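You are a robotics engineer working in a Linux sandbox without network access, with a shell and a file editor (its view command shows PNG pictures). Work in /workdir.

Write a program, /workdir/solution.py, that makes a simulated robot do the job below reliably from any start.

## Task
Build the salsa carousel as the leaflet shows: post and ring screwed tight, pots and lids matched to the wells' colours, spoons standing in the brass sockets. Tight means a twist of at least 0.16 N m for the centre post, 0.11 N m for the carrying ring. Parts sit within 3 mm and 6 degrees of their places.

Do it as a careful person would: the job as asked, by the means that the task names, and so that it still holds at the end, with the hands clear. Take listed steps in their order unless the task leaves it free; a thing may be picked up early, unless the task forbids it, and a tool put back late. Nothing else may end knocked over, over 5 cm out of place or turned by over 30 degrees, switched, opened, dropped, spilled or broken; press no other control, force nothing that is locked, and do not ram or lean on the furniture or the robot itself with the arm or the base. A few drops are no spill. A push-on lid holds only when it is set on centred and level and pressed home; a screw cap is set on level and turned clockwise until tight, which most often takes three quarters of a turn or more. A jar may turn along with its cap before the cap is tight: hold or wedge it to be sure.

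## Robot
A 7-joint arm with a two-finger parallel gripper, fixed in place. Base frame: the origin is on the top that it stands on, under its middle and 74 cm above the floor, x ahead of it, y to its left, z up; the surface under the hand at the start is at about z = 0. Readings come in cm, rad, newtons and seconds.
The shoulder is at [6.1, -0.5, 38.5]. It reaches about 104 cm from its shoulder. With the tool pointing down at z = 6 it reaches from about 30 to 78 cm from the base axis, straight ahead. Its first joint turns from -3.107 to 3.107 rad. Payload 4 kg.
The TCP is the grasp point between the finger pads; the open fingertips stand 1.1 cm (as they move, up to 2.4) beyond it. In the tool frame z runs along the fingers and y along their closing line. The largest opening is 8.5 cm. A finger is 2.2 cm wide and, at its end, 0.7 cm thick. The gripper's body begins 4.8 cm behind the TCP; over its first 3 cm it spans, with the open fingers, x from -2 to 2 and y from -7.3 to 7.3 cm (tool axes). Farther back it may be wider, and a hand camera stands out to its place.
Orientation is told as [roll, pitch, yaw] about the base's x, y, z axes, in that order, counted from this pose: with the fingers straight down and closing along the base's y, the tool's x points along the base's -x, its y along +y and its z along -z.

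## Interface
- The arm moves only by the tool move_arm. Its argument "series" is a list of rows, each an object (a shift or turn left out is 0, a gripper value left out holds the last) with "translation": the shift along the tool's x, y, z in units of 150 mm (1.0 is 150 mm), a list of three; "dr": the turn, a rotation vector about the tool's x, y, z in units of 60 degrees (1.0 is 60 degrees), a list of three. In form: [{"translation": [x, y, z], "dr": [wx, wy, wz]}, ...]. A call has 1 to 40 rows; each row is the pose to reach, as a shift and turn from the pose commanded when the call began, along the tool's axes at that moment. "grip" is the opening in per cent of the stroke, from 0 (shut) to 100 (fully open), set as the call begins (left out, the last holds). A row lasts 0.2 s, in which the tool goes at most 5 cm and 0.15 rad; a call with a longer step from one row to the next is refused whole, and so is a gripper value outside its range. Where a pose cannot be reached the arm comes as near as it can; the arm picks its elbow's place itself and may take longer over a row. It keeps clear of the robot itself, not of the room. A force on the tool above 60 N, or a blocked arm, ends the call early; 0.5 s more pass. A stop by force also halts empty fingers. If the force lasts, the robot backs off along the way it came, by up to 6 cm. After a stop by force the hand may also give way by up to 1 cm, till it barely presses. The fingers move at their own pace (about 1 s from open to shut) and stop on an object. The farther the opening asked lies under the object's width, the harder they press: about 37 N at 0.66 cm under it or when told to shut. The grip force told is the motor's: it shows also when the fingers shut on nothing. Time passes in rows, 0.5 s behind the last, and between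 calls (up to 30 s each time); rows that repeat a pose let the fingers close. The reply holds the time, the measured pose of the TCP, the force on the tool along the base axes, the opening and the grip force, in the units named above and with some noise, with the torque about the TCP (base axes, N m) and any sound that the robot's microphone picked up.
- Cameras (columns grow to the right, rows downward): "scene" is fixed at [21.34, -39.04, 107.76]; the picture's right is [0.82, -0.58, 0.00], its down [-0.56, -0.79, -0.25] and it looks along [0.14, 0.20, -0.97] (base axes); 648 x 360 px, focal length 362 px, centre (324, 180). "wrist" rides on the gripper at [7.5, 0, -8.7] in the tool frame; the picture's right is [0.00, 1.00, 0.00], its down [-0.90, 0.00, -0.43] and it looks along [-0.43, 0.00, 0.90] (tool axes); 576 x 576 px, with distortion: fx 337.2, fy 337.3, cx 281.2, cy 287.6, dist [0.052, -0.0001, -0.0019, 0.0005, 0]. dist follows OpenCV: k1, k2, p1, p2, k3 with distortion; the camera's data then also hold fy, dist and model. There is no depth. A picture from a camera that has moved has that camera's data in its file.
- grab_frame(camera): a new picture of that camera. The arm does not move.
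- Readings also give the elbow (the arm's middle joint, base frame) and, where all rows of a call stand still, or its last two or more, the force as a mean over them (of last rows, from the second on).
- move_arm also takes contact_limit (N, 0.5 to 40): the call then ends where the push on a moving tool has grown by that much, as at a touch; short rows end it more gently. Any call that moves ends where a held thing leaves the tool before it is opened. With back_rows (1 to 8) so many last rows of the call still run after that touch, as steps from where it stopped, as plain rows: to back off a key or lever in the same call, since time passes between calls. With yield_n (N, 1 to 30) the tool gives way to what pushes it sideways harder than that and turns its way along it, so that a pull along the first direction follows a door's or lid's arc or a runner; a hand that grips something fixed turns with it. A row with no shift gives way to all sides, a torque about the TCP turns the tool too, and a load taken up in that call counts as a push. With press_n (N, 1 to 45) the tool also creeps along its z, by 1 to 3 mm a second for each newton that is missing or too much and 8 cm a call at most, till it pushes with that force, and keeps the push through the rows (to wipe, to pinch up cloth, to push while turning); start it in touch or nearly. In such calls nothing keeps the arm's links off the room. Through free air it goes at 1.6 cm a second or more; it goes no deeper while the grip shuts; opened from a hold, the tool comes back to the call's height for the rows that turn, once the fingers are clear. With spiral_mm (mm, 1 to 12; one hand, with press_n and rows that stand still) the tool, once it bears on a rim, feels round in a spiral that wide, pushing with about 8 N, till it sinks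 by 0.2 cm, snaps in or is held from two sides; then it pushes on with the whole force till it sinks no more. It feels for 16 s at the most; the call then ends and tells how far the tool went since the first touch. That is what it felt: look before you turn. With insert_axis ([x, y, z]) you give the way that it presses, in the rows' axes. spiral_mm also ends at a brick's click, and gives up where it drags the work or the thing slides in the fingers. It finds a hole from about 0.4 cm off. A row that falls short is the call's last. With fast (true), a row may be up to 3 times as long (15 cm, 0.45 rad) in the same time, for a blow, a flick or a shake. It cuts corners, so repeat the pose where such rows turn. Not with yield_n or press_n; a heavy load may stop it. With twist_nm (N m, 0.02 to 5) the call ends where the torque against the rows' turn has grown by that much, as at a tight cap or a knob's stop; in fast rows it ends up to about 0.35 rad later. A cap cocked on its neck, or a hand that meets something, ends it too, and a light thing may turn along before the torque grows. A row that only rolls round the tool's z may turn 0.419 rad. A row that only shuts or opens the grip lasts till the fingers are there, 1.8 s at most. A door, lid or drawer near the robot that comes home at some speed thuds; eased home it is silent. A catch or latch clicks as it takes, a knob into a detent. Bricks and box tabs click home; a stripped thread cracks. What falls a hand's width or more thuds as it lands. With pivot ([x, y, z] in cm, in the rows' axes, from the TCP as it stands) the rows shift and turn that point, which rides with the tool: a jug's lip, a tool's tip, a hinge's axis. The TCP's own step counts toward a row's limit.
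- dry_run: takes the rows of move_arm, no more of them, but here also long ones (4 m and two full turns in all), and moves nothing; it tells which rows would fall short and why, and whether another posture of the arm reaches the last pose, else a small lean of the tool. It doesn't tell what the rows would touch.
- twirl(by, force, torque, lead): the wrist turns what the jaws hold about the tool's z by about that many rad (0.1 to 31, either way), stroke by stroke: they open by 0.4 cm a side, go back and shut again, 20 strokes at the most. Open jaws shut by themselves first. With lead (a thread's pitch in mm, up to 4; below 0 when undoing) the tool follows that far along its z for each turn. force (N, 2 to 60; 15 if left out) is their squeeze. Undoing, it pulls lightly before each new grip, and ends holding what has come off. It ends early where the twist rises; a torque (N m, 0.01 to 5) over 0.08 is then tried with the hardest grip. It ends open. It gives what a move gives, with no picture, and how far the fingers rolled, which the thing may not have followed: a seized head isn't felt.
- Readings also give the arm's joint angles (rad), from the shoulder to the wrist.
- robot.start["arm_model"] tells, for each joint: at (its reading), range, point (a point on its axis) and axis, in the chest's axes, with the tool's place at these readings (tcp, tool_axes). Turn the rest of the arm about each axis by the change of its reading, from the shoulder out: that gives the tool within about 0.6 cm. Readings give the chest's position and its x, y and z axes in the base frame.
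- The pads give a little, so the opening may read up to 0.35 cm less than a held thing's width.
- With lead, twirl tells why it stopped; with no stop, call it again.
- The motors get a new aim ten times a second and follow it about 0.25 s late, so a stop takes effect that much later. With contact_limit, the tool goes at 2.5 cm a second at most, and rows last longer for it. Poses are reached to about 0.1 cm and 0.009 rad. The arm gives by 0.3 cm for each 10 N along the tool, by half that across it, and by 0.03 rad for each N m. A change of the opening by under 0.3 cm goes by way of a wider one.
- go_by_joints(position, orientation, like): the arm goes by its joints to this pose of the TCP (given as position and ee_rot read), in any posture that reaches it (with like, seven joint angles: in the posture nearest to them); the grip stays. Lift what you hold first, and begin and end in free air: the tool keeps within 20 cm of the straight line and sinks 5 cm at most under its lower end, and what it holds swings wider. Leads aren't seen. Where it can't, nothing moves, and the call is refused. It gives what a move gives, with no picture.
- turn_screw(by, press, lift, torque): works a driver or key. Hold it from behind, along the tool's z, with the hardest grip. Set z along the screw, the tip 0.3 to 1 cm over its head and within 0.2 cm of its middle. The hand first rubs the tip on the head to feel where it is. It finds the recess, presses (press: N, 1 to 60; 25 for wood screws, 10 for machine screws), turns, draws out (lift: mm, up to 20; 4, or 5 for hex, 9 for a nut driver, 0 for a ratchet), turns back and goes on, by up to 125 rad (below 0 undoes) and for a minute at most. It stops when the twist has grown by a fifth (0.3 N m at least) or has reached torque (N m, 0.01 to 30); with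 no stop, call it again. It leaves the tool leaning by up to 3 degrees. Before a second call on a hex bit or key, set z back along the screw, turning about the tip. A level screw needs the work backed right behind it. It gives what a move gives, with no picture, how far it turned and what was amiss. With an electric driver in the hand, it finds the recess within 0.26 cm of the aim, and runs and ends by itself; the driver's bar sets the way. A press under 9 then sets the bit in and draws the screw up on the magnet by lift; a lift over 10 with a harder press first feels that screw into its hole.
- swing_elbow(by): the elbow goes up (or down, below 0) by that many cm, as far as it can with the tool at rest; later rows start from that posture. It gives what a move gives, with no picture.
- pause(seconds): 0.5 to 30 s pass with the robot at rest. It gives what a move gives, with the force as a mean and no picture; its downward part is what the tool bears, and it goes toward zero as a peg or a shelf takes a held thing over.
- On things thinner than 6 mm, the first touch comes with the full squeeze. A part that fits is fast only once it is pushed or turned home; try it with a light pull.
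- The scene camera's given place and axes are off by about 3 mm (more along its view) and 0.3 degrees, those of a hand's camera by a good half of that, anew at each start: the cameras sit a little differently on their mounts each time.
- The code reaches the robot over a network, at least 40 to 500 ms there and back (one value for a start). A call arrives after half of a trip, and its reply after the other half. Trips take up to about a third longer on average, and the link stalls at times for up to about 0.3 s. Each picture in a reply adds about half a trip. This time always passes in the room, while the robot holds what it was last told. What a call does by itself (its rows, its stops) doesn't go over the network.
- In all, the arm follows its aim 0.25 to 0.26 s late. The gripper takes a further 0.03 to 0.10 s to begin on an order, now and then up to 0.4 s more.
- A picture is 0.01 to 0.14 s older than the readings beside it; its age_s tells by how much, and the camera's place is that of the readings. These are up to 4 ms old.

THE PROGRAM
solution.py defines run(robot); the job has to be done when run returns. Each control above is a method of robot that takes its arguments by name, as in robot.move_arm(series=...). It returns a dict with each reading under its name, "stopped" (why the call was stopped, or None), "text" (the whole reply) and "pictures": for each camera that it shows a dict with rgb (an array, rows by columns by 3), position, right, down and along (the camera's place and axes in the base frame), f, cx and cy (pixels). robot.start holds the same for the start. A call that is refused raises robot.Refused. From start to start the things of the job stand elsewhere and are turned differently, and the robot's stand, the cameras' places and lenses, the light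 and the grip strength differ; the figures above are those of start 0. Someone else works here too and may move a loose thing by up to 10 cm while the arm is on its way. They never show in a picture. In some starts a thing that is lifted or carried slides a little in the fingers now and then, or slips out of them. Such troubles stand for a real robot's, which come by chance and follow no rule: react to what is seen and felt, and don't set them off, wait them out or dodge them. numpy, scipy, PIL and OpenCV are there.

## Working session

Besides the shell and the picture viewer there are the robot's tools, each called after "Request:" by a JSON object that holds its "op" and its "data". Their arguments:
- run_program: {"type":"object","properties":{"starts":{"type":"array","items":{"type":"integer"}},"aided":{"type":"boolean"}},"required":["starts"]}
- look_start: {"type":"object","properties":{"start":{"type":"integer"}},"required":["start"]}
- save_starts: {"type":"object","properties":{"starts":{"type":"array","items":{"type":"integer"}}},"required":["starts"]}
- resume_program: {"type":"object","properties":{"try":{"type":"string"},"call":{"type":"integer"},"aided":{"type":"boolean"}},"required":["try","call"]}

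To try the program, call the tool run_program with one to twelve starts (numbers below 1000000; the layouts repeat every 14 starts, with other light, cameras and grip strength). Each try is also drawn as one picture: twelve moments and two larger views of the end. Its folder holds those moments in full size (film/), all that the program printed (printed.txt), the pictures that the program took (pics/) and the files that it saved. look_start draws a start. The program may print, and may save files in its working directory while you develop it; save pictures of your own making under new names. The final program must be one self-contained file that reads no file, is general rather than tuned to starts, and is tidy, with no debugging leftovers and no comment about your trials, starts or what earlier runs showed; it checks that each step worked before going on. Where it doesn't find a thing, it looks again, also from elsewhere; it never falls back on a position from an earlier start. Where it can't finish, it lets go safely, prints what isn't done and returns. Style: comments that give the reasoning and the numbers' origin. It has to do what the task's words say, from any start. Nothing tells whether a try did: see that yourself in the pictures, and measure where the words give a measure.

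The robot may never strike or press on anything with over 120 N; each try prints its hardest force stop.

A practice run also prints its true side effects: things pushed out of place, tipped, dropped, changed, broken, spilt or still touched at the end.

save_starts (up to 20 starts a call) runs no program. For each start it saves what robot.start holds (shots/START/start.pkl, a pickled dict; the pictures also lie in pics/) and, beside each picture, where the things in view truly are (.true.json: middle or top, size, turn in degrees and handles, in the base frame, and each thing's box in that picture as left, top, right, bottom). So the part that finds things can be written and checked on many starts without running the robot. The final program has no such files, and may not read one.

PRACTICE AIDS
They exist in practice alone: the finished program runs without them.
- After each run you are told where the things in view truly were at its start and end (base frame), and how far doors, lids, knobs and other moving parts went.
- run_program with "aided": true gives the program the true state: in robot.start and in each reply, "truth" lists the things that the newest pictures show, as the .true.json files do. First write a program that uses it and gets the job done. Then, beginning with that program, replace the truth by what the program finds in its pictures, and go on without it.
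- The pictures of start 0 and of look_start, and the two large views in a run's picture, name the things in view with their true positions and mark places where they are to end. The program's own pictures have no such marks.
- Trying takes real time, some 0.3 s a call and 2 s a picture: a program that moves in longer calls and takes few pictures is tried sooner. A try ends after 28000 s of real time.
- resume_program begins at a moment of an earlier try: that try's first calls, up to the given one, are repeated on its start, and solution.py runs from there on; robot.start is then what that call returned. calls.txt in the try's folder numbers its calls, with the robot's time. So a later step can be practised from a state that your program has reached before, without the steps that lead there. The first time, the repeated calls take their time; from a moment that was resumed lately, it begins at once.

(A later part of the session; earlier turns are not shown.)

```bash
cd /workdir; cat src/h_arm.py src/j_world.py
```

```text
# ---------------------------------------------------------------- the arm

# From the arm's model: its first axis, the shoulder, the links' lengths, and the wrist in the tool's axes.
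BASE_AXIS, SHOULDER = np.array([6.0, 0.0, 0.0]), np.array([6.1, -0.5, 38.5])
UPPER_ARM, FOREARM, WRIST = 42.08, 31.44, np.array([0.0, 0.0, -30.95])
STROKE = 8.5
FAR_LEAN = 0.42  # up to this lean of the hand, the wrist's middle joint stays well within its range


class Trouble(Exception):
    """Something has not worked; the text says what."""


class Missing(Trouble):
    """A thing has been looked for in vain all over the table."""


def bearing(point):
    return heading(point - BASE_AXIS)


def backed(tool, distance):
    return tool * Pose(-distance * UP)


def wrist_angles(pose):
    """The tool's lean and its twist, both counted from the bearing of the TCP. The last joint is at twist - pi."""
    axes = rot_z(-bearing(pose.p)) @ pose.R
    lean = swing(axes[:, 2])
    return lean, heading((rot(-lean) @ axes @ TOOL_DOWN)[:, 0]) % (2 * PI)


def ease(pose):
    """How far from its limits the arm is at this pose, in cm or sixths of a rad; below 0 it should not go there.

    The elbow's range keeps the wrist 25.2 to 72.8 cm from the shoulder. The wrist's joints end at 3.05, 2.04 and
    3.05 rad and need some to spare, since the elbow's swivel adds to them.
    """
    reach = pose(WRIST) - SHOULDER
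    span, twist = np.linalg.norm(reach), wrist_angles(pose)[1]
    spare = [twist - 0.5, 2 * PI - 0.5 - twist]
    if pose.tilt < PI - FAR_LEAN:
        # A hand that leans far can bend the wrist to its end, or flip it over: work out its joints, elbow up.
        inner = np.arccos(np.clip((span ** 2 + FOREARM ** 2 - UPPER_ARM ** 2) / (2 * span * FOREARM), -1, 1))
        axes = (rot_z(heading(reach)) @ rot([0, np.arccos(reach[2] / span) + inner, 0])).T @ pose.R
        roll, bend, last = heading(axes[:, 2]), np.arccos(np.clip(axes[2, 2], -1, 1)), heading(axes[2])
        spare += [2.0 - abs(roll), bend - 0.3, 1.9 - bend, 2.6 - abs(last)]
    return min(span - 25.7, 72 - span, 6 * min(spare))


def lengths(path, step, turn):
    """The way gone at each pose of a path, counted in steps of so many cm or turns of so many rad."""
    return np.cumsum([0] + [max(a.distance(b) / step, a.angle(b) / turn, 1e-6) for a, b in zip(path, path[1:])])


def legs(path, step):
    """Cuts a path into the rows of calls that start and end gently and turn by less than half a turn each."""
    gone = lengths(path, step, 0.14)
    calls = int(gone[-1] / 20) + 1
    t = np.linspace(0, 1, int(1.25 * gone[-1] / calls) + 2)[1:]
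    for call in range(calls):
        places = np.interp((call + (t + t * t * (3 - 2 * t)) / 2) * gone[-1] / calls, gone, range(len(path)))
        before = np.minimum(places.astype(int), len(path) - 2)
        yield [path[k].toward(path[k + 1], place - k) for k, place in zip(before, places)]


class Arm:
    """Keeps track of the commanded pose (aim), from which the rows count, and of the measured one (pose)."""

    def __init__(self, robot):
        self.robot = robot
        self.load, self.load_width = None, 0.0  # the part in the fingers
        self.mount = np.zeros(6)
        self.read(robot.start)
        self.aim = self.pose
        self.camera = self.pose.inv() * camera_of(robot.start['pictures']['wrist'])

    def read(self, reply):
        self.reply, self.width, self.joints = reply, reply['gripper_width'], reply['joint angles']
        self.pose = Pose(reply['position'], Rotation.from_euler('xyz', reply['ee_rot']).as_matrix() @ TOOL_DOWN)

    def call(self, control, **arguments):
        try:
            self.read(getattr(self.robot, control)(**arguments))
        except self.robot.Refused as refusal:
            raise Trouble('the robot refused a move: %s' % refusal) from refusal

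    def look(self):
        picture = self.robot.grab_frame(camera='wrist')['pictures']['wrist']
        self.pose = camera_of(picture) * self.camera.inv()
        return View(picture, self.pose, self.width, self.mount)

    def rows(self, poses, touching=False, **options):
        """One call through the poses; tells whether it ran to its end."""
        start, steps = self.aim, [self.aim.inv() * pose for pose in poses]
        series = [{'translation': (step.p / 15).tolist(), 'dr': (rotvec(step.R) * 3 / PI).tolist()} for step in steps]
        self.call('move_arm', series=series, **options)
        self.aim, stop = poses[-1], self.reply['stopped'] or ''
        miss = self.pose.p - self.aim.p
        short = 'out of reach' in self.reply['text'] or np.linalg.norm(miss) > 0.8 or self.pose.angle(self.aim) > 0.1
        if "row's line" in stop:
            way = unit(self.aim.p - start.p)
            self.aim = self.aim + way * (miss @ way)
        elif stop or short:
            self.aim = self.pose
        elif 'press_n' in options:
            self.aim = self.aim + self.aim.R[:, 2] * (miss @ self.aim.R[:, 2])
        elif not touching:
            # In free air the arm scatters about its aim, so a part of each miss is the book-keeping's own error.
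            self.aim = self.aim.toward(self.pose, 0.3)
        self.check_load()
        return not (stop or short)

    def check_load(self):
        if self.load and self.width < self.load_width - 0.25:
            self.call('pause', seconds=1.0)  # empty fingers take that long to meet
            self.load_width = self.width
            if self.width < 0.15:
                self.load.lose()
                self.load = None
                raise Trouble('it slipped out of the fingers')

    def line(self, goal, step=3.0, **options):
        return all(self.rows(leg, **options) for leg in legs([self.aim, goal], step))

    def shift(self, way, **options):
        return self.line(self.aim + way, **options)

    def rise_to(self, height):
        if self.aim.p[2] < height - 0.1:
            self.shift((height - self.aim.p[2]) * UP)

    def settle(self, goal):
        """Goes to goal, and once more if the arm's scatter has left it over 0.6 mm off."""
        for _ in range(2):
            if self.pose.distance(goal) > 0.06 or self.pose.angle(goal) > 0.008:
                self.line(goal)

    def arc(self, goal):
        """A path from the aim to goal round the base, turning the wrist the way that avoids its last joint's end."""
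        ends = []
        for pose in self.aim, goal:
            lean, twist = wrist_angles(pose)
            ends.append(np.r_[np.linalg.norm(flat(pose.p - BASE_AXIS)), bearing(pose.p), pose.p[2], twist, lean])
        ends[0][3] += 2 * PI * np.round((self.joints[6] + PI - ends[0][3]) / (2 * PI))
        if min(self.aim.tilt, goal.tilt) < PI - FAR_LEAN - 0.03:  # then it is within its range at few twists
            ends[1:1] = [np.r_[end[:4], 0, 0, 0] for end in ends]
        steps = np.vstack([np.linspace(a, b, 50 // (len(ends) - 1)) for a, b in zip(ends, ends[1:])])
        return [Pose(BASE_AXIS + r * level(angle) + z * UP, rot_z(angle) @ rot(lean) @ hand_axes(twist))
                for r, angle, z, twist, *lean in steps]

    def follow(self, path):
        for leg in legs([self.aim] + path, 3.5 if self.load else 4.2):
            if not self.rows(leg) and (self.pose.distance(leg[-1]) > 1.5 or self.pose.angle(leg[-1]) > 0.2):
                raise Trouble('the arm did not get through')

    def raise_elbow(self):
        """The elbow drifts sideways as the hand turns, and that uses up the wrist's range."""
        axis = unit(self.pose(WRIST) - SHOULDER)
        out = np.cross(axis, np.cross(self.reply['elbow'] - SHOULDER, axis))
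        sag = np.linalg.norm(out) * np.hypot(*axis[:2]) - out[2]
        if sag > 2.5:
            self.call('swing_elbow', by=float(sag))

    def untangle(self):
        """Brings a wrist that has flipped over back to the usual posture, high over everything on the table."""
        if abs(self.joints[4]) > 2.2 or self.joints[5] < -0.3:
            self.rise_to(40)
            angle = float(bearing(self.aim.p))
            self.call('go_by_joints', position=(BASE_AXIS + 45 * level(angle) + 40 * UP).tolist(),
                      orientation=[0, 0, wrap(angle + PI)], like=[angle, 0.5, 0, 1.5, 0, 1.1, 0])
            self.aim = self.pose

    def grip(self, width):
        self.rows([self.aim], touching=True, grip=float(np.clip(100 * width / STROKE, 0, 100)))

    def twist(self, readings):
        """The torque about the vertical, as a mean: single readings scatter by 0.025 N m."""
        torques = [self.reply['wrist_torque'][2]]
        while len(torques) < readings:
            self.call('pause', seconds=0.5)
            torques.append(self.reply['wrist_torque'][2])
        return np.mean(torques)


# ---------------------------------------------------------------- the room

PLATE = Box((-8.8, -12.8, 6), (12.5, 22.2, 9.7))  # the robot's mounting plate, which overhangs the table
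MAST = np.vstack([circle(r, 60) + (-2, 17, 0) for r in np.arange(0.2, 6, MESH)])  # the top of a mast that stands on it


class Room:
    """The height of the things with these points, on a grid, widened by each of several gaps."""

    CELL, CORNER, SHAPE = 0.25, np.array([-40.0, -90.0]), (560, 720)
    GAPS = (0.25, 0.5, 0.75, 1.0, 1.5, 2.0)

    def __init__(self, points):
        top = np.zeros(self.SHAPE, np.float32)
        np.maximum.at(top, self.cells(points), points[:, 2])
        self.tops = {gap: cv2.dilate(top, self.disc(gap)) for gap in self.GAPS}
        self.narrowed = cv2.erode(self.tops[0.25], self.disc(0.5))

    def disc(self, radius):
        return cv2.getStructuringElement(cv2.MORPH_ELLIPSE, (2 * int(radius / self.CELL) + 1,) * 2)

    def cells(self, points):
        index = np.clip((points[..., :2] - self.CORNER) / self.CELL, 0, np.array(self.SHAPE) - 1).astype(int)
        return index[..., 0], index[..., 1]

    def rise(self, points, gap=2.0):
        """How far the points have to rise to clear everything within gap of them."""
        return np.max(self.tops[gap][self.cells(points)] - points[..., 2], -1)

    def gap(self, points):
        """The sideways room round the points, which they also keep on their way down; below 0, how deep they hit."""
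        cells = self.cells(points)
        for gap in reversed(self.GAPS):
            rise = np.max(self.tops[gap][cells] - points[:, 2])
            if rise < -0.1:
                return gap
        return min(-rise, 0)

    def resting(self, part, places, axes):
        """Where the part's middle is if it rests at the places: on the table, or on top of what stands there."""
        points = (part.skin - part.middle) @ axes.T
        points = np.vstack([points[points[:, 2].argmin()], thinned(points[points[:, 2] < 0.2], 40)])
        table, under = -points[0, 2], self.cells(places[:, None] + points)
        middles, lower = [(places + table * UP)[self.narrowed[self.cells(places)] == 0]], table
        for ground in self.narrowed, self.tops[0.25]:  # close beside a thing, or on its very rim
            heights = np.max(ground[under] - points[:, 2], 1)
            middles.append((places + np.outer(heights, UP))[(heights > lower + 0.4) & (heights < table + 12)])
            lower = heights
        return np.vstack(middles)


# ---------------------------------------------------------------- keeping track of the things

def grid(centre, span, step):
    """Places on the table round centre, as far as the arm can work there."""
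    ticks = np.arange(-span, span + 0.1, step)
    places = np.stack(np.meshgrid(centre[0] + ticks, centre[1] + ticks, [0.0]), -1).reshape(-1, 3)
    out = np.linalg.norm(places - BASE_AXIS, axis=1)
    return places[(out > 18) & (out < 85) & (np.linalg.norm(places - flat(centre), axis=1) < span)]


class World:
    """Where everything is, as last seen, and how to move the hand among it."""

    def __init__(self, robot):
        self.arm = Arm(robot)
        scene = camera_of(robot.start['pictures']['scene'])
        self.ahead = bearing(scene.p - scene.R[:, 2] * scene.p[2] / scene.R[2, 2])  # where the scene camera aims
        self.tint = (0, 0)  # the table's, in this light
        self.bench = None   # an outline within which there surely is table
        self.leaflet, self.foot, self.block = make_leaflet(), make_foot(), make_block()
        self.bearing, self.turntable, self.post, self.ring = make_bearing(), make_turntable(), make_post(), make_ring()
        self.pots = [make_pot(colour) for colour in COLOURS]
        self.lids = [make_lid(colour) for colour in COLOURS]
        self.spoons = [make_spoon(k + 1) for k in range(3)]
        self.small = [*self.pots, *self.lids, self.bearing, self.ring, self.post]
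        # From large to small: what is found rules out its own patch of the table for the rest.
        self.laid_out = [self.foot, self.turntable, self.block, *self.small]
        self.kit = self.laid_out + self.spoons

    # Moving

    def room(self, *without):
        parts = [part for part in [self.leaflet] + self.kit if part.pose and part not in (*without, self.arm.load)]
        return Room(np.vstack([PLATE.skin(), MAST] + [part.pose(part.skin) for part in parts]))

    def hand(self, width=None):
        return hand_skin(round(min(self.arm.width if width is None else width, STROKE), 1))

    def overhang(self, point):
        """How far the point is outside the bench; below 0, how far inside."""
        return -cv2.pointPolygonTest(self.bench, (float(point[0]), float(point[1])), True)

    def raised(self, room, path):
        """The path, raised where it comes near something. A held part is kept low, so that it can't fall far."""
        hand, load, heights = self.hand(), self.arm.load, []
        gone = lengths([Pose(flat(pose.p), pose.R) for pose in path], 1, 1 / 8)
        for pose, way in zip(path, gone):
            gap = 1.0 if min(way, gone[-1] - way) < 4 else 2.0  # the arm is slow and exact near the ends
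            points = pose(hand)
            # A held part may slide 3 cm. An empty hand passes over the 12 cm spoons, wherever they have been put.
            rise = room.rise(pose(load.offset(load.skin[::3])), gap) + 3 if load else 12.5 - points[:, 2].min()
            heights.append(pose.p[2] + max(rise, room.rise(points, gap) + 1.5, 0))
        # Up 2 cm early and down 2 cm late, on ramps.
        heights = np.max(heights - np.maximum(np.abs(np.subtract.outer(gone, gone)) - 2, 0), 1)
        return [Pose(flat(pose.p) + z * UP, pose.R) for pose, z in zip(path, heights)]

    def route(self, goal):
        """The way to goal; with a load, the one that keeps it lowest and over the table."""
        room, arc = self.room(), self.arm.arc(goal)
        if not self.arm.load:
            return self.raised(room, arc)
        side, options = np.cross(UP, unit(flat(goal.p - arc[0].p))), []
        for bulge, late in [(0, 1)] + list(itertools.product((6, -6, 12, -12, 18, -18), (1, 2))):
            swerve = bulge * np.sin(PI * np.linspace(0, 1, len(arc)) ** late)
            path = self.raised(room, [pose + out * side for pose, out in zip(arc, swerve)])
            heights = [pose.p[2] for pose in path]
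            strain = max(0, *(-ease(pose) for pose in path[2:-2:2]))
            risk = max(0, *(self.overhang(pose.p) - 3 for pose in path))
            options.append((-max(heights) - np.mean(heights) - 0.15 * abs(bulge) - 30 * strain - 2 * risk, path))
        return best(options)[1]

    def go(self, goal):
        """Takes the hand to goal: straight up, over or round what is in the way, and straight down."""
        arm = self.arm
        if np.linalg.norm(flat(goal.p - arm.aim.p)) > 0.4 or arm.aim.angle(goal) > 0.08:
            if not arm.load:
                arm.untangle()
            path = self.route(goal)
            arm.rise_to(path[0].p[2])
            if not arm.load:
                arm.raise_elbow()
            arm.follow(path)
        if arm.aim.distance(goal) > 0.3 or arm.aim.angle(goal) > 0.02:
            arm.follow([goal])

    def viewpoint(self, point, height, twist):
        """A pose from which the camera sees point, with the wrist as near that twist as may be."""
        room, options = self.room(), []
        height += self.arm.load.offset.p[2] if self.arm.load else 0
        for turn, pitch, higher in itertools.product(np.arange(0.8, 5.5, 0.2), (0, 0.2, 0.4), (0, 6, 12)):
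            # The camera looks 0.44 rad toward the fingers; the point is put a little to their free side.
            axes = hand_axes(bearing(point) + turn, pitch)
            sight = axes @ np.array([-np.sin(0.3), 0, np.cos(0.3)])
            eye = point + sight * (height + higher + 8.7 - point[2]) / sight[2]
            pose = Pose(eye - axes @ self.arm.camera.p, axes)
            if ease(pose) > 0.5 and room.rise(pose(self.hand())) < -1.5:
                options.append((-abs(turn - twist) - pitch - 0.2 * higher, pose))
        return best(options)[1] if options else self.lookout(bearing(point))

    def lookout(self, angle):
        """From here, leaning by 0.35 rad, the camera looks nearly straight down and sees the arm's whole reach."""
        return Pose(BASE_AXIS + 42 * level(angle) + 34 * UP, hand_axes(angle + PI, 0.35))

    # Seeing

    def look(self, pose=None):
        if pose:
            self.go(pose)
        view = self.arm.look()
        view.paints = paint_map(view, self.tint)
        return view

    def look_round(self, point, height=24):
        twists = (1.0, 2.4, 3.9, 5.3) if self.arm.joints[6] < 0 else (5.3, 3.9, 2.4, 1.0)
        return [self.look(self.viewpoint(point, height, twist)) for twist in twists]

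    def others(self, part):
        return [(other.bodies, other.pose) for other in self.kit if other.pose and other is not part]

    def fit_resting(self, views, part, pose):
        """Fits a part that may have slid or turned a little on what it rests on."""
        turn = min(0.8 / part.size, 0.3) if part.alike != ROUND or pose.tilt > 0.1 else 0
        return fit(views, part.bodies, pose, (0.6, 0.6, 0, 0, 0, turn), Pose(pose(part.middle)), self.others(part))

    def fit_level(self, views, part, pose, free):
        """Fits a part as resting at pose, unless its free fit is clearly better. Views tell height and tilt poorly.

        Seen from all round, a part that does sit high or tilted fits some 0.2 worse. Brass mirrors false edges.
        """
        resting = self.fit_resting(views, part, pose)
        return resting if resting.support > free.support - (0.25 if part in (self.bearing, self.ring) else 0.1) else free

    def mounted(self):
        return self.turntable.base is self.foot

    def shift_to(self, part, pose):
        """Notes a new pose. The foot is out of sight under the mounted turntable, so it goes by that."""
        if part is self.turntable and self.mounted():
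            self.foot.put(upright(*pose.p[:2]))
        part.put(pose, part.base)

    def confirm(self, part, views):
        """Measures a part anew, or what it is seated on. What isn't where it was counts as lost."""
        if part.rides_on(self.foot) or part is self.foot:
            measured = [self.turntable if self.mounted() else self.foot]
        else:
            measured = [part.base or part]
        for thing in measured + [part] * (part in self.spoons and part.base is not None):
            found = self.fit_resting(views, thing, thing.pose)
            if found.count < 12:
                continue
            # A spoon's hollow may face any way, and the turntable spins freely.
            if thing in self.spoons and not thing.fallen or thing is self.turntable and found.support < 0.75:
                found = fit_any_turn(views, thing, thing.pose, self.others(thing))
            if found.support < 0.45:
                (self.foot if thing is self.turntable and self.mounted() else thing).lose()
                raise Trouble('the %s is not where it was' % thing.name)
            self.shift_to(thing, found.pose)

    # Finding

    def free_places(self, part):
        """A grid of the places where the part could stand: not in another, nor behind the leaflet."""
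        places = grid(BASE_AXIS, 85, 0.25 if part.radius < 2.2 else 0.5 if part.radius < 12 else 0.7)
        for other in [self.leaflet] + self.laid_out:
            if other.pose:
                local = other.pose.inv()(places)[:, :2]
                if other in (self.leaflet, self.block):
                    inside = np.all((local > other.skin.min(0)[:2] - 0.5) & (local < other.skin.max(0)[:2] + 0.5), 1)
                else:
                    inside = np.linalg.norm(local, axis=1) < other.radius
                places = places[~inside]
        return places

    def find(self, part, views):
        """Searches the views, by its colours, for a part that stands on the table."""
        options = []
        for score, pose in candidates(views, part, self.free_places(part)):
            found = Fit(pose, 1, 0)
            for _ in range(0 if part is self.leaflet else 2):  # colours may place it farther off than one fit reaches
                found = self.fit_resting(views, part, found.pose)
            if found.support > 0.5 and score > (0.85 if part is self.leaflet else 0.5):
                options.append((score * found.support, found.pose))
        if options:
            part.put(best(options)[1])
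        return bool(options)

    def calibrate(self, views, parts):
        for part, pose in zip(parts, calibrate(views, [(part.bodies, part.pose) for part in parts])):
            part.put(pose)

    def mark_bench(self, parts):
        """The leaflet stands square to the table, which runs on from the parts to past the robot's 7 cm foot."""
        points = np.vstack([part.pose(part.skin) for part in parts])
        inward = self.leaflet.pose.R[:, 1]
        front = points - np.outer(points @ inward + 7, inward)
        self.bench = cv2.convexHull(np.float32(np.vstack([points, front])[:, :2]))

    def survey(self):
        """Finds the kit, sweeping outward from where the scene camera aims, and calibrates the wrist camera on it."""
        self.arm.rise_to(36)  # over the leaflet, the tallest thing here
        self.arm.grip(STROKE)
        first = [self.ahead + turn for turn in (-0.3, 0.1, 0.5, 0.9)]
        first = first if bearing(self.arm.aim.p) < self.ahead + 0.3 else first[::-1]
        further = [self.ahead + turn for turn in (1.3, 1.7, -0.7, -1.1, -1.5, -1.9)]
        views, close = [self.look(self.lookout(angle)) for angle in first], []
        self.tint = table_tint(views)
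        for view in views:
            view.paints = paint_map(view, self.tint)
        for angle in [angle for angle in further if abs(angle) < 1.8] + first:
            if all([part.pose or self.find(part, views) for part in (self.leaflet, self.foot)]):
                if not close:
                    # Seen from all round and from near and far, the foot tells how the camera really sits.
                    close = [self.look(self.viewpoint(self.foot.pose.p + 2 * UP, height, twist))
                             for height, twist in ((26, 0.9), (15, PI), (22, 5.3))]
                    self.calibrate(views + close, [self.foot])
                if all([part.pose or self.find(part, views + close) for part in self.laid_out]):
                    break
            views.append(self.look(self.lookout(angle)))
        if not close:
            raise Trouble('the leaflet or the foot is not to be seen')
        found = [part for part in self.laid_out if part.pose]
        self.calibrate(views + close, found)
        self.mark_bench(found)
        for spoon, hole in zip(self.spoons, HOLES):
            spoon.base, spoon.offset = self.block, upright(*hole[:2], 0.6, PI / 2)

    def search(self, part, views, centre, span, guesses, floor):
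        """How well the views show the part, standing or lying, anywhere round centre; and its pose there."""
        room, known, places = self.room(), self.others(part), grid(centre, span, 0.35 if span < 20 else 0.5)
        picks = rummage(views, part, known, lambda axes: room.resting(part, places, axes) + floor * UP)
        fits = [fit_freely(views, part, pose, known) for pose in picks + guesses]
        fits = [found for found in fits if found.count > 30 and overlap(part, found.pose, known) < 0.25]
        if not fits:
            return 0.0, None

        def worth(found):
            # With shade and glare, a part need not show its colour all over.
            return found.support * min(coat_share(views, part, found.pose, known) / 0.4, 1)

        found = max(fits, key=worth)
        if part.alike != ROUND:
            found = fit_freely(views, part, fit_any_turn(views, part, found.pose, known).pose, known)
        score, pose, axis = worth(found), found.pose, found.pose.R[:, 2]
        middle = pose(part.middle)
        rests = [upright(*middle[:2], floor)] + [guess for guess in guesses if guess.tilt < 0.001]
        rests = [upright(*middle[:2], rest.p[2], pose.yaw) for rest in rests
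                 if pose.tilt < 0.25 and np.linalg.norm(rest(part.middle) - middle) < 0.6]
        if part in self.spoons and abs(axis[2]) < 0.07 and middle[2] < 0.9:  # its handle lies flat on the table
            rests = [Pose(flat(pose.p) + 0.5 * UP, rot(np.cross(axis, unit(flat(axis)))) @ pose.R)]
        return score, self.fit_level(views, part, rests[0], found).pose if rests else pose

    def leads(self, part, last, guesses, floor):
        """Where to look closely for a part: where it was last, then at what wider and wider views suggest."""
        if last:
            yield last
            yield self.search(part, self.look_round(flat(last.p), 38), last.p, 30, guesses, floor)[1]
        views = [self.look(self.lookout(self.ahead + turn)) for turn in np.arange(-1.1, 1.4, 0.3)
                 if abs(self.ahead + turn) < 1.9]
        yield self.search(part, views, BASE_AXIS, 85, guesses, floor)[1]

    def locate(self, part, guesses):
        """Finds a part that has been moved or has fallen. The foot is found by the turntable once that covers it."""
        sought = self.turntable if part is self.foot and self.mounted() else part
        floor = sought.offset.p[2] if sought is not part else 0.0
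        options = [(0.6, None)]  # wood grain and other things' edges can bear out about that much of any shape
        for lead in filter(None, self.leads(sought, part.last, guesses, floor)):
            options.append(self.search(sought, self.look_round(flat(lead.p)), lead.p, 14, guesses + [lead], floor))
            if options[-1][0] > 0.68:
                break
        pose = best(options)[1]
        if not pose:
            raise Missing('the %s is not to be seen' % part.name)
        if part is self.block and part.last and pose.angle(part.last) > PI / 2:
            pose = pose * spin(PI)  # its ends look alike, but its holes aren't all still full
        self.shift_to(sought, pose)
```

```bash
cd /workdir; cat src/m_job.py src/z_dev.py; cat dev/lg.sh dev/stats.py dev/sub.py dev/st.py dev/dv.py
```

```text
# ---------------------------------------------------------------- building the carousel

class Job(Handling):

    def __init__(self, robot):
        super().__init__(robot)
        # The leaflet's order, with each part's seat. It shows the spoons with their hollows outward.
        self.seat = {part: Seat(self.foot, upright(0, 0, z))
                     for part, z in ((self.bearing, 1.8), (self.turntable, 2.8), (self.post, 6.5), (self.ring, 15.0))}
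        self.seat.update((pot, Seat(self.turntable, upright(*well[:2], 0.8))) for pot, well in zip(self.pots, WELLS))
        self.seat.update((lid, Seat(pot, upright(0, 0, 4.6))) for lid, pot in zip(self.lids, self.pots))
        self.seat.update((spoon, Seat(self.turntable, upright(*socket[:2], 1.4, heading(socket))))
                         for spoon, socket in zip(self.spoons, SOCKETS))
        self.undone = list(self.seat)

    def seats(self, part):
        """The part's seat at the turns that it may take; the turntable at those that leave the rest in easy reach."""
        if part in self.spoons:
            return [self.seat[part]]
        seats = self.seat[part].spun()
        return sorted(seats, key=lambda seat: -self.ease_later(seat.pose))[:4] if part is self.turntable else seats

    def ease_later(self, table):
        worst = [max(ease(table * Pose(well + 5.5 * UP, hand_axes(heading(well) + PI + turn, -0.2)))
                     for turn in (-0.5, 0, 0.5)) for well in WELLS]
        for spoon, turn in itertools.product(self.spoons, (0, PI)):
            worst.append(max(min(ease(spoon.pose * spin(turn) * grip), ease(table * self.seat[spoon].offset * grip))
                             for grip in spoon.grips[::3]))
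        return min(worst)

    # Screwing

    def turn(self, part, angle, **options):
        """Turns the held part about its axis; below 0 is clockwise, which tightens."""
        arm, count = self.arm, int(abs(angle) / 0.13) + 1
        axis = Pose(arm.aim(part.offset.p))
        return arm.rows([axis * spin(angle * (k + 1) / count) * axis.inv() * arm.aim for k in range(count)],
                        touching=True, **options)

    def stroke(self, part):
        """Turns as far as the wrist goes, pressing lightly; tells how far, and whether the part still runs free."""
        before = self.arm.pose
        # Running free takes under 0.05 N m.
        free = self.turn(part, -np.clip(self.arm.joints[6] + 2.5, 0.3, 2.6), press_n=4.5, twist_nm=0.08)
        return self.arm.pose.angle(before), free

    def wind_back(self, part):
        """Opens, turns the hand back (by half a turn for the flat ring) and grips again on the spindle's axis."""
        arm = self.arm
        arm.grip(2 * part.radius + 1.3)
        arm.raise_elbow()
        turn = 2.5 - arm.joints[6] if part.alike == ROUND else PI
        start = Pose(flat(self.foot.pose.p) + arm.aim.p[2] * UP, hand_axes(arm.aim.yaw + PI))
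        arm.settle(start)
        for shares in np.linspace(0, 1, 17)[1:].reshape(2, -1):
            arm.rows([Pose(start.p, rot_z(share * turn) @ start.R) for share in shares])
        arm.settle(Pose(start.p, rot_z(turn) @ start.R))
        arm.grip(0)
        part.offset = Pose(part.offset.p * UP, part.offset.R)

    def tighten(self, part):
        """Turns on in small steps till the twist is 30 % over the task's; tells whether it came tight."""
        twists = []
        for _ in range(20):
            self.turn(part, -0.04)
            twists.append(self.arm.twist(4))
            if len(twists) > 1 and np.mean(twists[-2:]) > 1.3 * part.torque:
                return True
            if len(twists) > 4 and np.mean(twists[-2:]) < 0.04:
                return False
        return np.mean(twists[-5:]) > 1.1 * part.torque  # a weak grip slips before that

    def start_thread(self, part):
        turned, free = self.stroke(part)
        if not free:
            self.turn(part, min(turned + 0.3, 2.9))
            raise Trouble('it went on crooked')

    def screw(self, part):
        """Screws the held part down and tight. Both threads take about four turns."""
        free = True
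        for _ in range(30):
            if self.arm.joints[6] < -1.7:
                self.wind_back(part)
            if free:
                free = self.stroke(part)[1]
            elif self.tighten(part):
                return
            else:
                free = True
        raise Trouble('it does not come tight')

    # Checking

    def misfit(self, part, pose):
        """How far a pose is from the part's seat, as a share of the 3 mm and 6 degrees that the task allows."""
        off = self.seat[part].pose.inv() * pose
        gauge = np.minimum(part.middle, 3.5)  # a spoon may lean in its socket, so it is judged lower down
        turn = off.angle(Pose()) if part in self.spoons else off.tilt
        return max(np.linalg.norm(off(gauge) - gauge) / 0.3, turn / np.radians(6))

    def seated(self, part, views):
        others = self.others(part)
        pose = fit_any_turn(views, part, part.pose, others).pose if part in self.spoons else part.pose
        found = fit_freely(views, part, pose, others)
        if len(views) > 1:
            found = self.fit_level(views, part, pose, found)
        return found.support > 0.55 and self.misfit(part, found.pose) < 1

    def verify(self, part):
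        """Checks a part that has just been let go; one view tells depth poorly, so in doubt from all round."""
        views = [self.look()]
        self.confirm(self.foot, views)
        if not self.seated(part, views):
            views = self.look_round(part.pose(part.middle), max(24, part.pose.p[2] + 14))
            self.confirm(self.foot, views)
            if not self.seated(part, views):
                part.lose()
                raise Trouble('it is not in its seat')

    def inspect(self):
        """A last look from all round. The bearing and the pots are covered now, but they set their covers' places."""
        views = self.look_round(self.foot.pose.p + 9 * UP, 27)
        self.confirm(self.foot, views)
        self.undone = [part for part in self.seat
                       if part not in [self.bearing] + self.pots and not self.seated(part, views)]
        for part in reversed(self.undone):
            part.lose()

    # The steps

    def find_lost(self):
        for part in self.kit:
            if part.offset is None:
                # A part that sits down in a seat rests on nothing that the search knows of.
                kind = next((kind for kind in (self.pots, self.lids) if part in kind), [part])
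                seats = self.spoon_holes() if part in self.spoons else [self.seat[k] for k in kind if k in self.seat]
                guesses = [seat.pose * spin(turn) for seat in seats if seat.base.pose for turn in (0, PI / 2)]
                self.locate(part, guesses + [part.last] * bool(part.last))

    def set_aside(self, part):
        self.take(part)
        self.lift(part)
        self.put_down(part)
        self.find_lost()

    def make_way(self):
        """Moves aside what stands where the turntable is drawn out to, or where it is to end."""
        for part in self.small:
            places = self.foot.pose.p, self.turntable.pose.p + way_out(self.turntable)
            apart = min(np.linalg.norm(flat(part.pose.p - place)) for place in places)
            if part.base is None and apart < self.turntable.radius + part.radius + 0.3:
                self.set_aside(part)

    def in_seat(self, part):
        """It may have dropped into its seat, or have been left there. What is on its thread must not be lifted."""
        return self.misfit(part, part.pose) < (3 if part.torque else 1)

    def stand_up(self, part):
        """Moves and rights a part till it can be gripped from above."""
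        for _ in range(5):
            if self.in_seat(part) or not part.fallen and any(self.top_grips(part, self.seats(part))):
                return
            self.set_aside(part)
        raise Trouble('it does not stay upright')

    def fit_part(self, part):
        if part is self.turntable:
            self.make_way()
        else:
            self.stand_up(part)
        seat, there = self.seat[part], self.in_seat(part)
        if part.torque or not there:
            self.take(part, self.seats(part))
        if not there:
            self.lift(part)
            self.set_in(part, self.seats(part))
            if part.torque:
                self.start_thread(part)
        try:
            if part.torque:
                self.screw(part)
        finally:
            if part.pose:
                turn = 0 if part in self.spoons else part.pose.yaw - seat.pose.yaw
                self.let_go(part, seat.pose * spin(turn), seat.base)
        self.verify(part)

    def recover(self):
        """Frees the hand, finds what has got lost, and makes sure of the carousel's place."""
        if self.arm.load:
            self.find_lost()  # first, so that nothing is put down on it
            self.put_down(self.arm.load)
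        else:
            self.back_off()
        self.find_lost()
        self.confirm(self.foot, [self.look(self.viewpoint(self.foot.pose.p, 24, self.arm.joints[6] + PI))])

    def persist(self, name, action):
        setbacks = 0
        while setbacks < 10:
            try:
                if setbacks:
                    self.recover()
                self.find_lost()
                return action()
            except Trouble as trouble:
                print('%s: %s' % (name, trouble))
                setbacks += 5 if isinstance(trouble, Missing) else 1
        raise Trouble('giving up on the ' + name)

    def build(self):
        self.survey()
        for _ in range(3):
            while self.undone:
                self.persist(self.undone[0].name, lambda: self.fit_part(self.undone[0]))
                del self.undone[0]
            self.persist('last check', self.inspect)
            if not self.undone:
                return

    def stand_clear(self):
        try:
            if self.arm.load:
                self.put_down(self.arm.load)
        except Trouble:
            self.arm.shift(-self.arm.aim.p[2] * UP, step=0.5, contact_limit=4, touching=True)
            self.arm.load = None
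        self.back_off()
        self.arm.rise_to(30)


def run(robot):
    job = Job(robot)
    for action in job.build, job.stand_clear:
        try:
            action()
        except Trouble as trouble:
            print(trouble)
    print('Not done: ' + ', '.join(part.name for part in job.undone) if job.undone else 'The carousel is built.')

# ======== development harness (not in the final program)
import pickle, time, traceback
_log=open('log.txt','w'); _views=[]; _S=dict(n=0,truth=None,job=None,tag='')
def _p(*a): print(*a,file=_log,flush=True)
def _r(x,n=2): return str(np.round(np.asarray(x,float),n).tolist()).replace(' ','')
class _Robot:
    def __init__(s,r): s._r=r; s.start=r.start; s.Refused=r.Refused
    def __getattr__(s,name):
        f=getattr(s._r,name)
        def g(**kw):
            o=f(**kw); _S['n']+=1
            if name=='grab_frame':
                _S['truth']=o.get('truth'); a=_S['job'].arm; p=dict(o['pictures']['wrist'])
                p['rgb']=cv2.imencode('.png',p['rgb'])[1]
                _views.append((f"{_S['n']}_{_S['tag']}",p,dict({k:v for k,v in a.reply.items() if k not in('pictures','text','arm_model')},truth=_S['truth'],mount=a.mount.copy())))
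                _p('  c',_S['n'],'look'); return o
            opts={k:(round(v,1) if isinstance(v,float) else v) for k,v in kw.items() if k!='series'}
            std=('stopped in','mean force','clock','position','ee_rot','ft_force','wrist_torque','gripper_width','grasp_force','joint a','elbow','joints allow','chest')
            ex=' | '.join(l for l in o['text'].split('\n') if not l.startswith(std))
            _p('  c',_S['n'],name[:5],len(kw.get('series',())),opts or '',_r(o['position']),_r(o['ee_rot']),'F',_r(o.get('mean force',o['ft_force']),1),'T',o['wrist_torque'][2],'w',o['gripper_width'],'j',_r(o['joint angles'][2:3]+o['joint angles'][4:],1),'t',o['clock'],('STOP '+o['stopped'][11:110]) if o['stopped'] else '',ex[:200])
            return o
        return g
print=lambda *a,_o=print,**k:(_p('PRINT',*a),_o(*a)) if 'file' not in k else _o(*a,**k)
_KEY={'foot':'carousel foot','leaflet':'salsa carousel leaflet'}
def _err(part):
    if not _S['truth'] or not part.pose: return ''
    key=_KEY.get(part.name) or ('salsa pot' if part.name.endswith('pot') else 'pot lid' if part.name.endswith('lid') else 'salsa spoon' if part.name[-1].isdigit() else part.name)
    mid=part.pose((0,0,5.4 if key=='salsa spoon' else part.skin[:,2].max()/2))
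    T=[t for t in _S['truth'] if t['name']==key]
    if not T: return 'unseen'
    t=min(T,key=lambda t:np.linalg.norm(t['centre']-mid)); e=mid-t['centre']
    y='' if part.alike==ROUND else ' yaw %.1f'%np.degrees(wrap((part.pose.yaw-np.radians(t['yaw'])-{'turntable':PI/2,'salsa spoon':-PI/2}.get(key,0))*part.alike)/part.alike)
    return f"err {_r(e)}{y} tilt {np.degrees(part.pose.tilt):.1f}/{t['tilt']}"+(' BIG' if np.abs(e[:2]).max()>0.25 else '')
_fit=fit; _fits=[]
def fit(*a,**k):
    r=_fit(*a,**k); _fits.append(r); return r
def _fs():
    s=' '.join('%.2f/%d'%(r.support,r.count) for r in (_fits if len(_fits)<4 else [_fits[0],max(_fits,key=lambda r:r.support),_fits[-1]]))+(' (%d fits)'%len(_fits) if len(_fits)>3 else ''); _fits.clear(); return s
def _wrap(cls,name,after=False):
    f=getattr(cls,name)
    def g(self,*a,**k):
        part=a[0] if a and isinstance(a[0],Part) else None
        if not after:
            _p(name.upper(),part.name if part else ''); _S['tag']=name+'_'+(part.name.replace(' ','') if part else '')
        else: _fits.clear()
        try: r=f(self,*a,**k)
        except Trouble as e:
            if after: _p('  !!',name,repr(e),_fs())
            raise
        if after:
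            if name=='confirm' and (part is self.foot or part.rides_on(self.foot) and part not in self.spoons) and self.mounted(): part=self.turntable
            x=''
            if name=='seated': x='misfit %.2f off %s'%(self.misfit(part,_fits[-1].pose),_r((part.pose.inv()*_fits[-1].pose)(part.middle)-part.middle))
            if name=='search': x='worth %.2f'%r[0]+(' at %s tilt %.0f'%(_r(r[1](part.middle)),np.degrees(r[1].tilt)) if r[1] else '')
            _p(' ',name,part.name if part else '',r if isinstance(r,(bool,np.bool_)) else '',_fs(),x,_r(part.pose.p) if part and part.pose else '',_err(part) if part else '',
                     'hand '+_r(part.offset.p)+_r(part.offset.R[:,2],3) if part and part.base is self.arm else '', _r(self.arm.mount,4) if name=='calibrate' else '')
        return r
    setattr(cls,name,g)
for _n in ('survey','take','lift','set_in','screw','tighten','let_go','locate','verify','put_down','recover','inspect','stand_clear'): _wrap(Job,_n)
for _n in ('confirm','measure_held','find','calibrate','seated','search','locate'): _wrap(Job,_n,True)
_init=Job.__init__
def _i(self,robot): _S['job']=self; _init(self,robot)
Job.__init__=_i
_run=run
def run(robot):
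    t=time.time()
    try: globals().get('_experiment',_run)(_Robot(robot))
    except Exception: traceback.print_exc(); _p(traceback.format_exc())
    finally:
        pickle.dump(_views,open('views.pkl','wb')); print('calls',_S['n'],'pics',len(_views),'real %.0f cpu %.0f'%(time.time()-t,time.process_time()))
#!/bin/bash
# lg.sh run pattern nth before after : raw log round the nth match
f=/workdir/runs/$1/log.txt; n=$(grep -n -E "$2" $f | sed -n ${3}p | cut -d: -f1); sed -n $((n-$4)),$((n+$5))p $f | cut -c1-${6:-210}
import sys,re,glob,numpy as np,collections
runs=[r for a in sys.argv[1:] for r in sorted(glob.glob(f'/workdir/runs/{a}*'))]
sup=collections.defaultdict(list); mis=collections.defaultdict(list); held=collections.defaultdict(list); conf=collections.defaultdict(list)
for r in runs:
    L=open(r+'/log.txt').read().split('\n'); out=[]; tq=[]; sec=''
    for i,l in enumerate(L):
        if l and l[0]!=' ' and not l.startswith('PRINT'): sec=l
        if l.startswith('PRINT') and 'calls' not in l and 'is built' not in l: out.append(f'{i+1}:{l[6:]}')
        if l.startswith('TIGHTEN'):
            T=[]
            for m in L[i+1:]:
                if not m.startswith('  c'): break
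                T.append(float(re.search(r' T (\S+)',m).group(1)))
            tq.append('%.2f(%d)'%(np.mean(T[-4:]),len(T)//4))
        m=re.match(r'  seated (.*?) (True|False) .*?(\S+)/(\d+) (?:\(\d+ fits\) )?misfit (\S+)',l)
        if m:
            k=re.sub(r'yellow |red |green | \d','',m[1]); sup[k].append(float(m[3])); mis[k].append(float(m[5]))
            if m[2]=='False': out.append(f'{i+1}:unseated {m[1]} {m[3]} {m[5]}')
        m=re.match(r'  measure_held (.*?) (True|False) (\S+)/(\d+)',l)
        if m:
            held[re.sub(r'yellow |red |green | \d','',m[1])].append(float(m[3]))
            if m[2]=='True': out.append(f'{i+1}:slid {m[1]}')
        m=re.match(r'  confirm (.*?)  (\S+)/(\d+)',l)
        if m: conf[re.sub(r'yellow |red |green | \d','',m[1])].append(float(m[2]))
        if 'BIG' in l: out.append(f'{i+1}:BIG')
        if 'spiral_mm' in l: out.append(f'{i+1}:spiral {sec}')
        if 'go_by' in l or 'out of reach' in l: out.append(f'{i+1}:reach')
    print(r.split('/')[-1],tq,' | '.join(out))
for k in sup: print('%-14s seated sup min %.2f p10 %.2f  misfit max %.2f p90 %.2f | held min %.2f p10 %.2f | conf min %.2f p10 %.2f'%(k,min(sup[k]),np.percentile(sup[k],10),max(mis[k]),np.percentile(mis[k],90),min(held[k]),np.percentile(held[k],10),min(conf[k]),np.percentile(conf[k],10)))
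def sub(f,a,b):
    f='/workdir/src/'+f; s=open(f).read(); assert s.count(a)==1,(f,a,s.count(a)); open(f,'w').write(s.replace(a,b))
from dv import *
KEY=lambda p:{'foot':'carousel foot','leaflet':'salsa carousel leaflet'}.get(p.name) or ('salsa pot' if p.name.endswith('pot') else 'pot lid' if p.name.endswith('lid') else 'salsa spoon' if p.name[-1].isdigit() else p.name)
class Fake:
    Refused=RuntimeError
    def __init__(s): s.start=pickle.load(open('/workdir/shots/0/start.pkl','rb'))
def pose_of(part,t):
    mid=np.array([0,0,5.4]) if KEY(part)=='salsa spoon' else part.middle
    return upright(*(t['centre']-mid),np.radians(t['yaw'])+{'turntable':PI/2,'salsa spoon':-PI/2}.get(KEY(part),0))
def surveyed(run,V=None):
    V=V or load(run,only=lambda n:'survey' in n or 'take_bear' in n)
    job=Job(Fake()); sv=[v for n,v in V.items() if 'survey' in n]
    mount=[v for n,v in V.items() if 'survey' not in n][0].mount
    for v in sv: v.mount=mount
    job.tint=table_tint(sv[:4])
    for v in V.values(): v.paints=paint_map(v,job.tint)
    for p in [job.leaflet]+job.laid_out: assert job.find(p,sv),p.name
    job.bench=cv2.convexHull(np.float32(np.vstack([[0,0]]+[p.pose(p.skin)[:,:2] for p in job.laid_out])))
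    for spoon,hole in zip(job.spoons,HOLES): spoon.base,spoon.offset=job.block,upright(*hole[:2],0.6,PI/2)
    return job
def state(run,n):
    V=load(run); job=surveyed(run,V)
    for name,v in V.items():
        if int(name.split('_')[0])>n: break
        tag=name.split('_')[-1]
        for t in v.truth or []:
            ps=[p for p in job.kit if KEY(p)==t['name']]
            if not ps: continue
            P=pose_of(ps[0],t); p=min(ps,key=lambda p:p.pose.distance(P))
            if p.pose.distance(P)<0.7 and p is not job.turntable: continue
            if len(ps)>1: p=next((q for q in ps if q.name.replace(' ','')==tag),p)
            p.put(P)
    if job.turntable.pose.distance(job.foot.pose)<3.2: job.turntable.put(job.turntable.pose,job.foot)
    return job,V
def after(V,n,k=4): return [v for name,v in V.items() if int(name.split('_')[0])>=n][:k]
def named(job,name): return next(p for p in job.kit if p.name==name)
import sys,pickle,glob,os
def load_src(*names):
    code=''.join(open(f).read() for f in sorted(glob.glob('/workdir/src/[a-y]_*.py')) if not names or os.path.basename(f)[0] in names)
    g={}; exec(compile(code,'src','exec'),g); return g
globals().update(load_src())
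from geo import tile
def tool_of(o): return Pose(o['position'],Rotation.from_euler('xyz',o['ee_rot']).as_matrix()@TOOL_DOWN)
def load(run,mount=None,only=None):
    mount=np.zeros(6) if mount is None else mount; V={}
    for n,p,o in pickle.load(open(f'/workdir/runs/{run}/views.pkl','rb')):
        if only and not only(n): continue
        if p['rgb'].ndim<3: p['rgb']=cv2.imdecode(p['rgb'],1)
        if p['rgb'].shape[0]!=576: continue
        if 'position' not in o:
            cam=Pose(p['position'],np.array([p['right'],p['down'],p['along']]).T); t=cam*Pose((7.5,0,-8.7),np.array([[0,1,0],[-0.9026,0,-0.4305],[-0.4305,0,0.9026]]).T).inv()
            o=dict(o,position=t.p,ee_rot=Rotation.from_matrix(t.R@TOOL_DOWN).as_euler('xyz'),gripper_width=8.5)
        v=View(p,tool_of(o),o['gripper_width'],o.get('mount',mount)); v.truth=o.get('truth'); v.o=o; v.name=n; V[n]=v
    return V
def draw(v,pts=(),s=1,box=None,mask=False):
    im=np.uint8(v.soft[:,:,::-1].clip(0,255)).copy()
    if mask: im[v.free<0.5]=im[v.free<0.5]//2+np.uint8([90,0,0])
    x0,y0,x1,y1=box or (0,0,576,576)
    im=cv2.resize(im[y0:y1,x0:x1],None,fx=s,fy=s,interpolation=cv2.INTER_CUBIC)
    for uv,c in pts:
        for u in uv: cv2.circle(im,(int((u[0]-x0+0.5)*s*16-8),int((u[1]-y0+0.5)*s*16-8)),14,c,-1,cv2.LINE_AA,4)
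    im=np.ascontiguousarray(im[::-1,::-1]); cv2.putText(im,getattr(v,'name',''),(4,14),0,0.5,(0,255,255),1); return im
```

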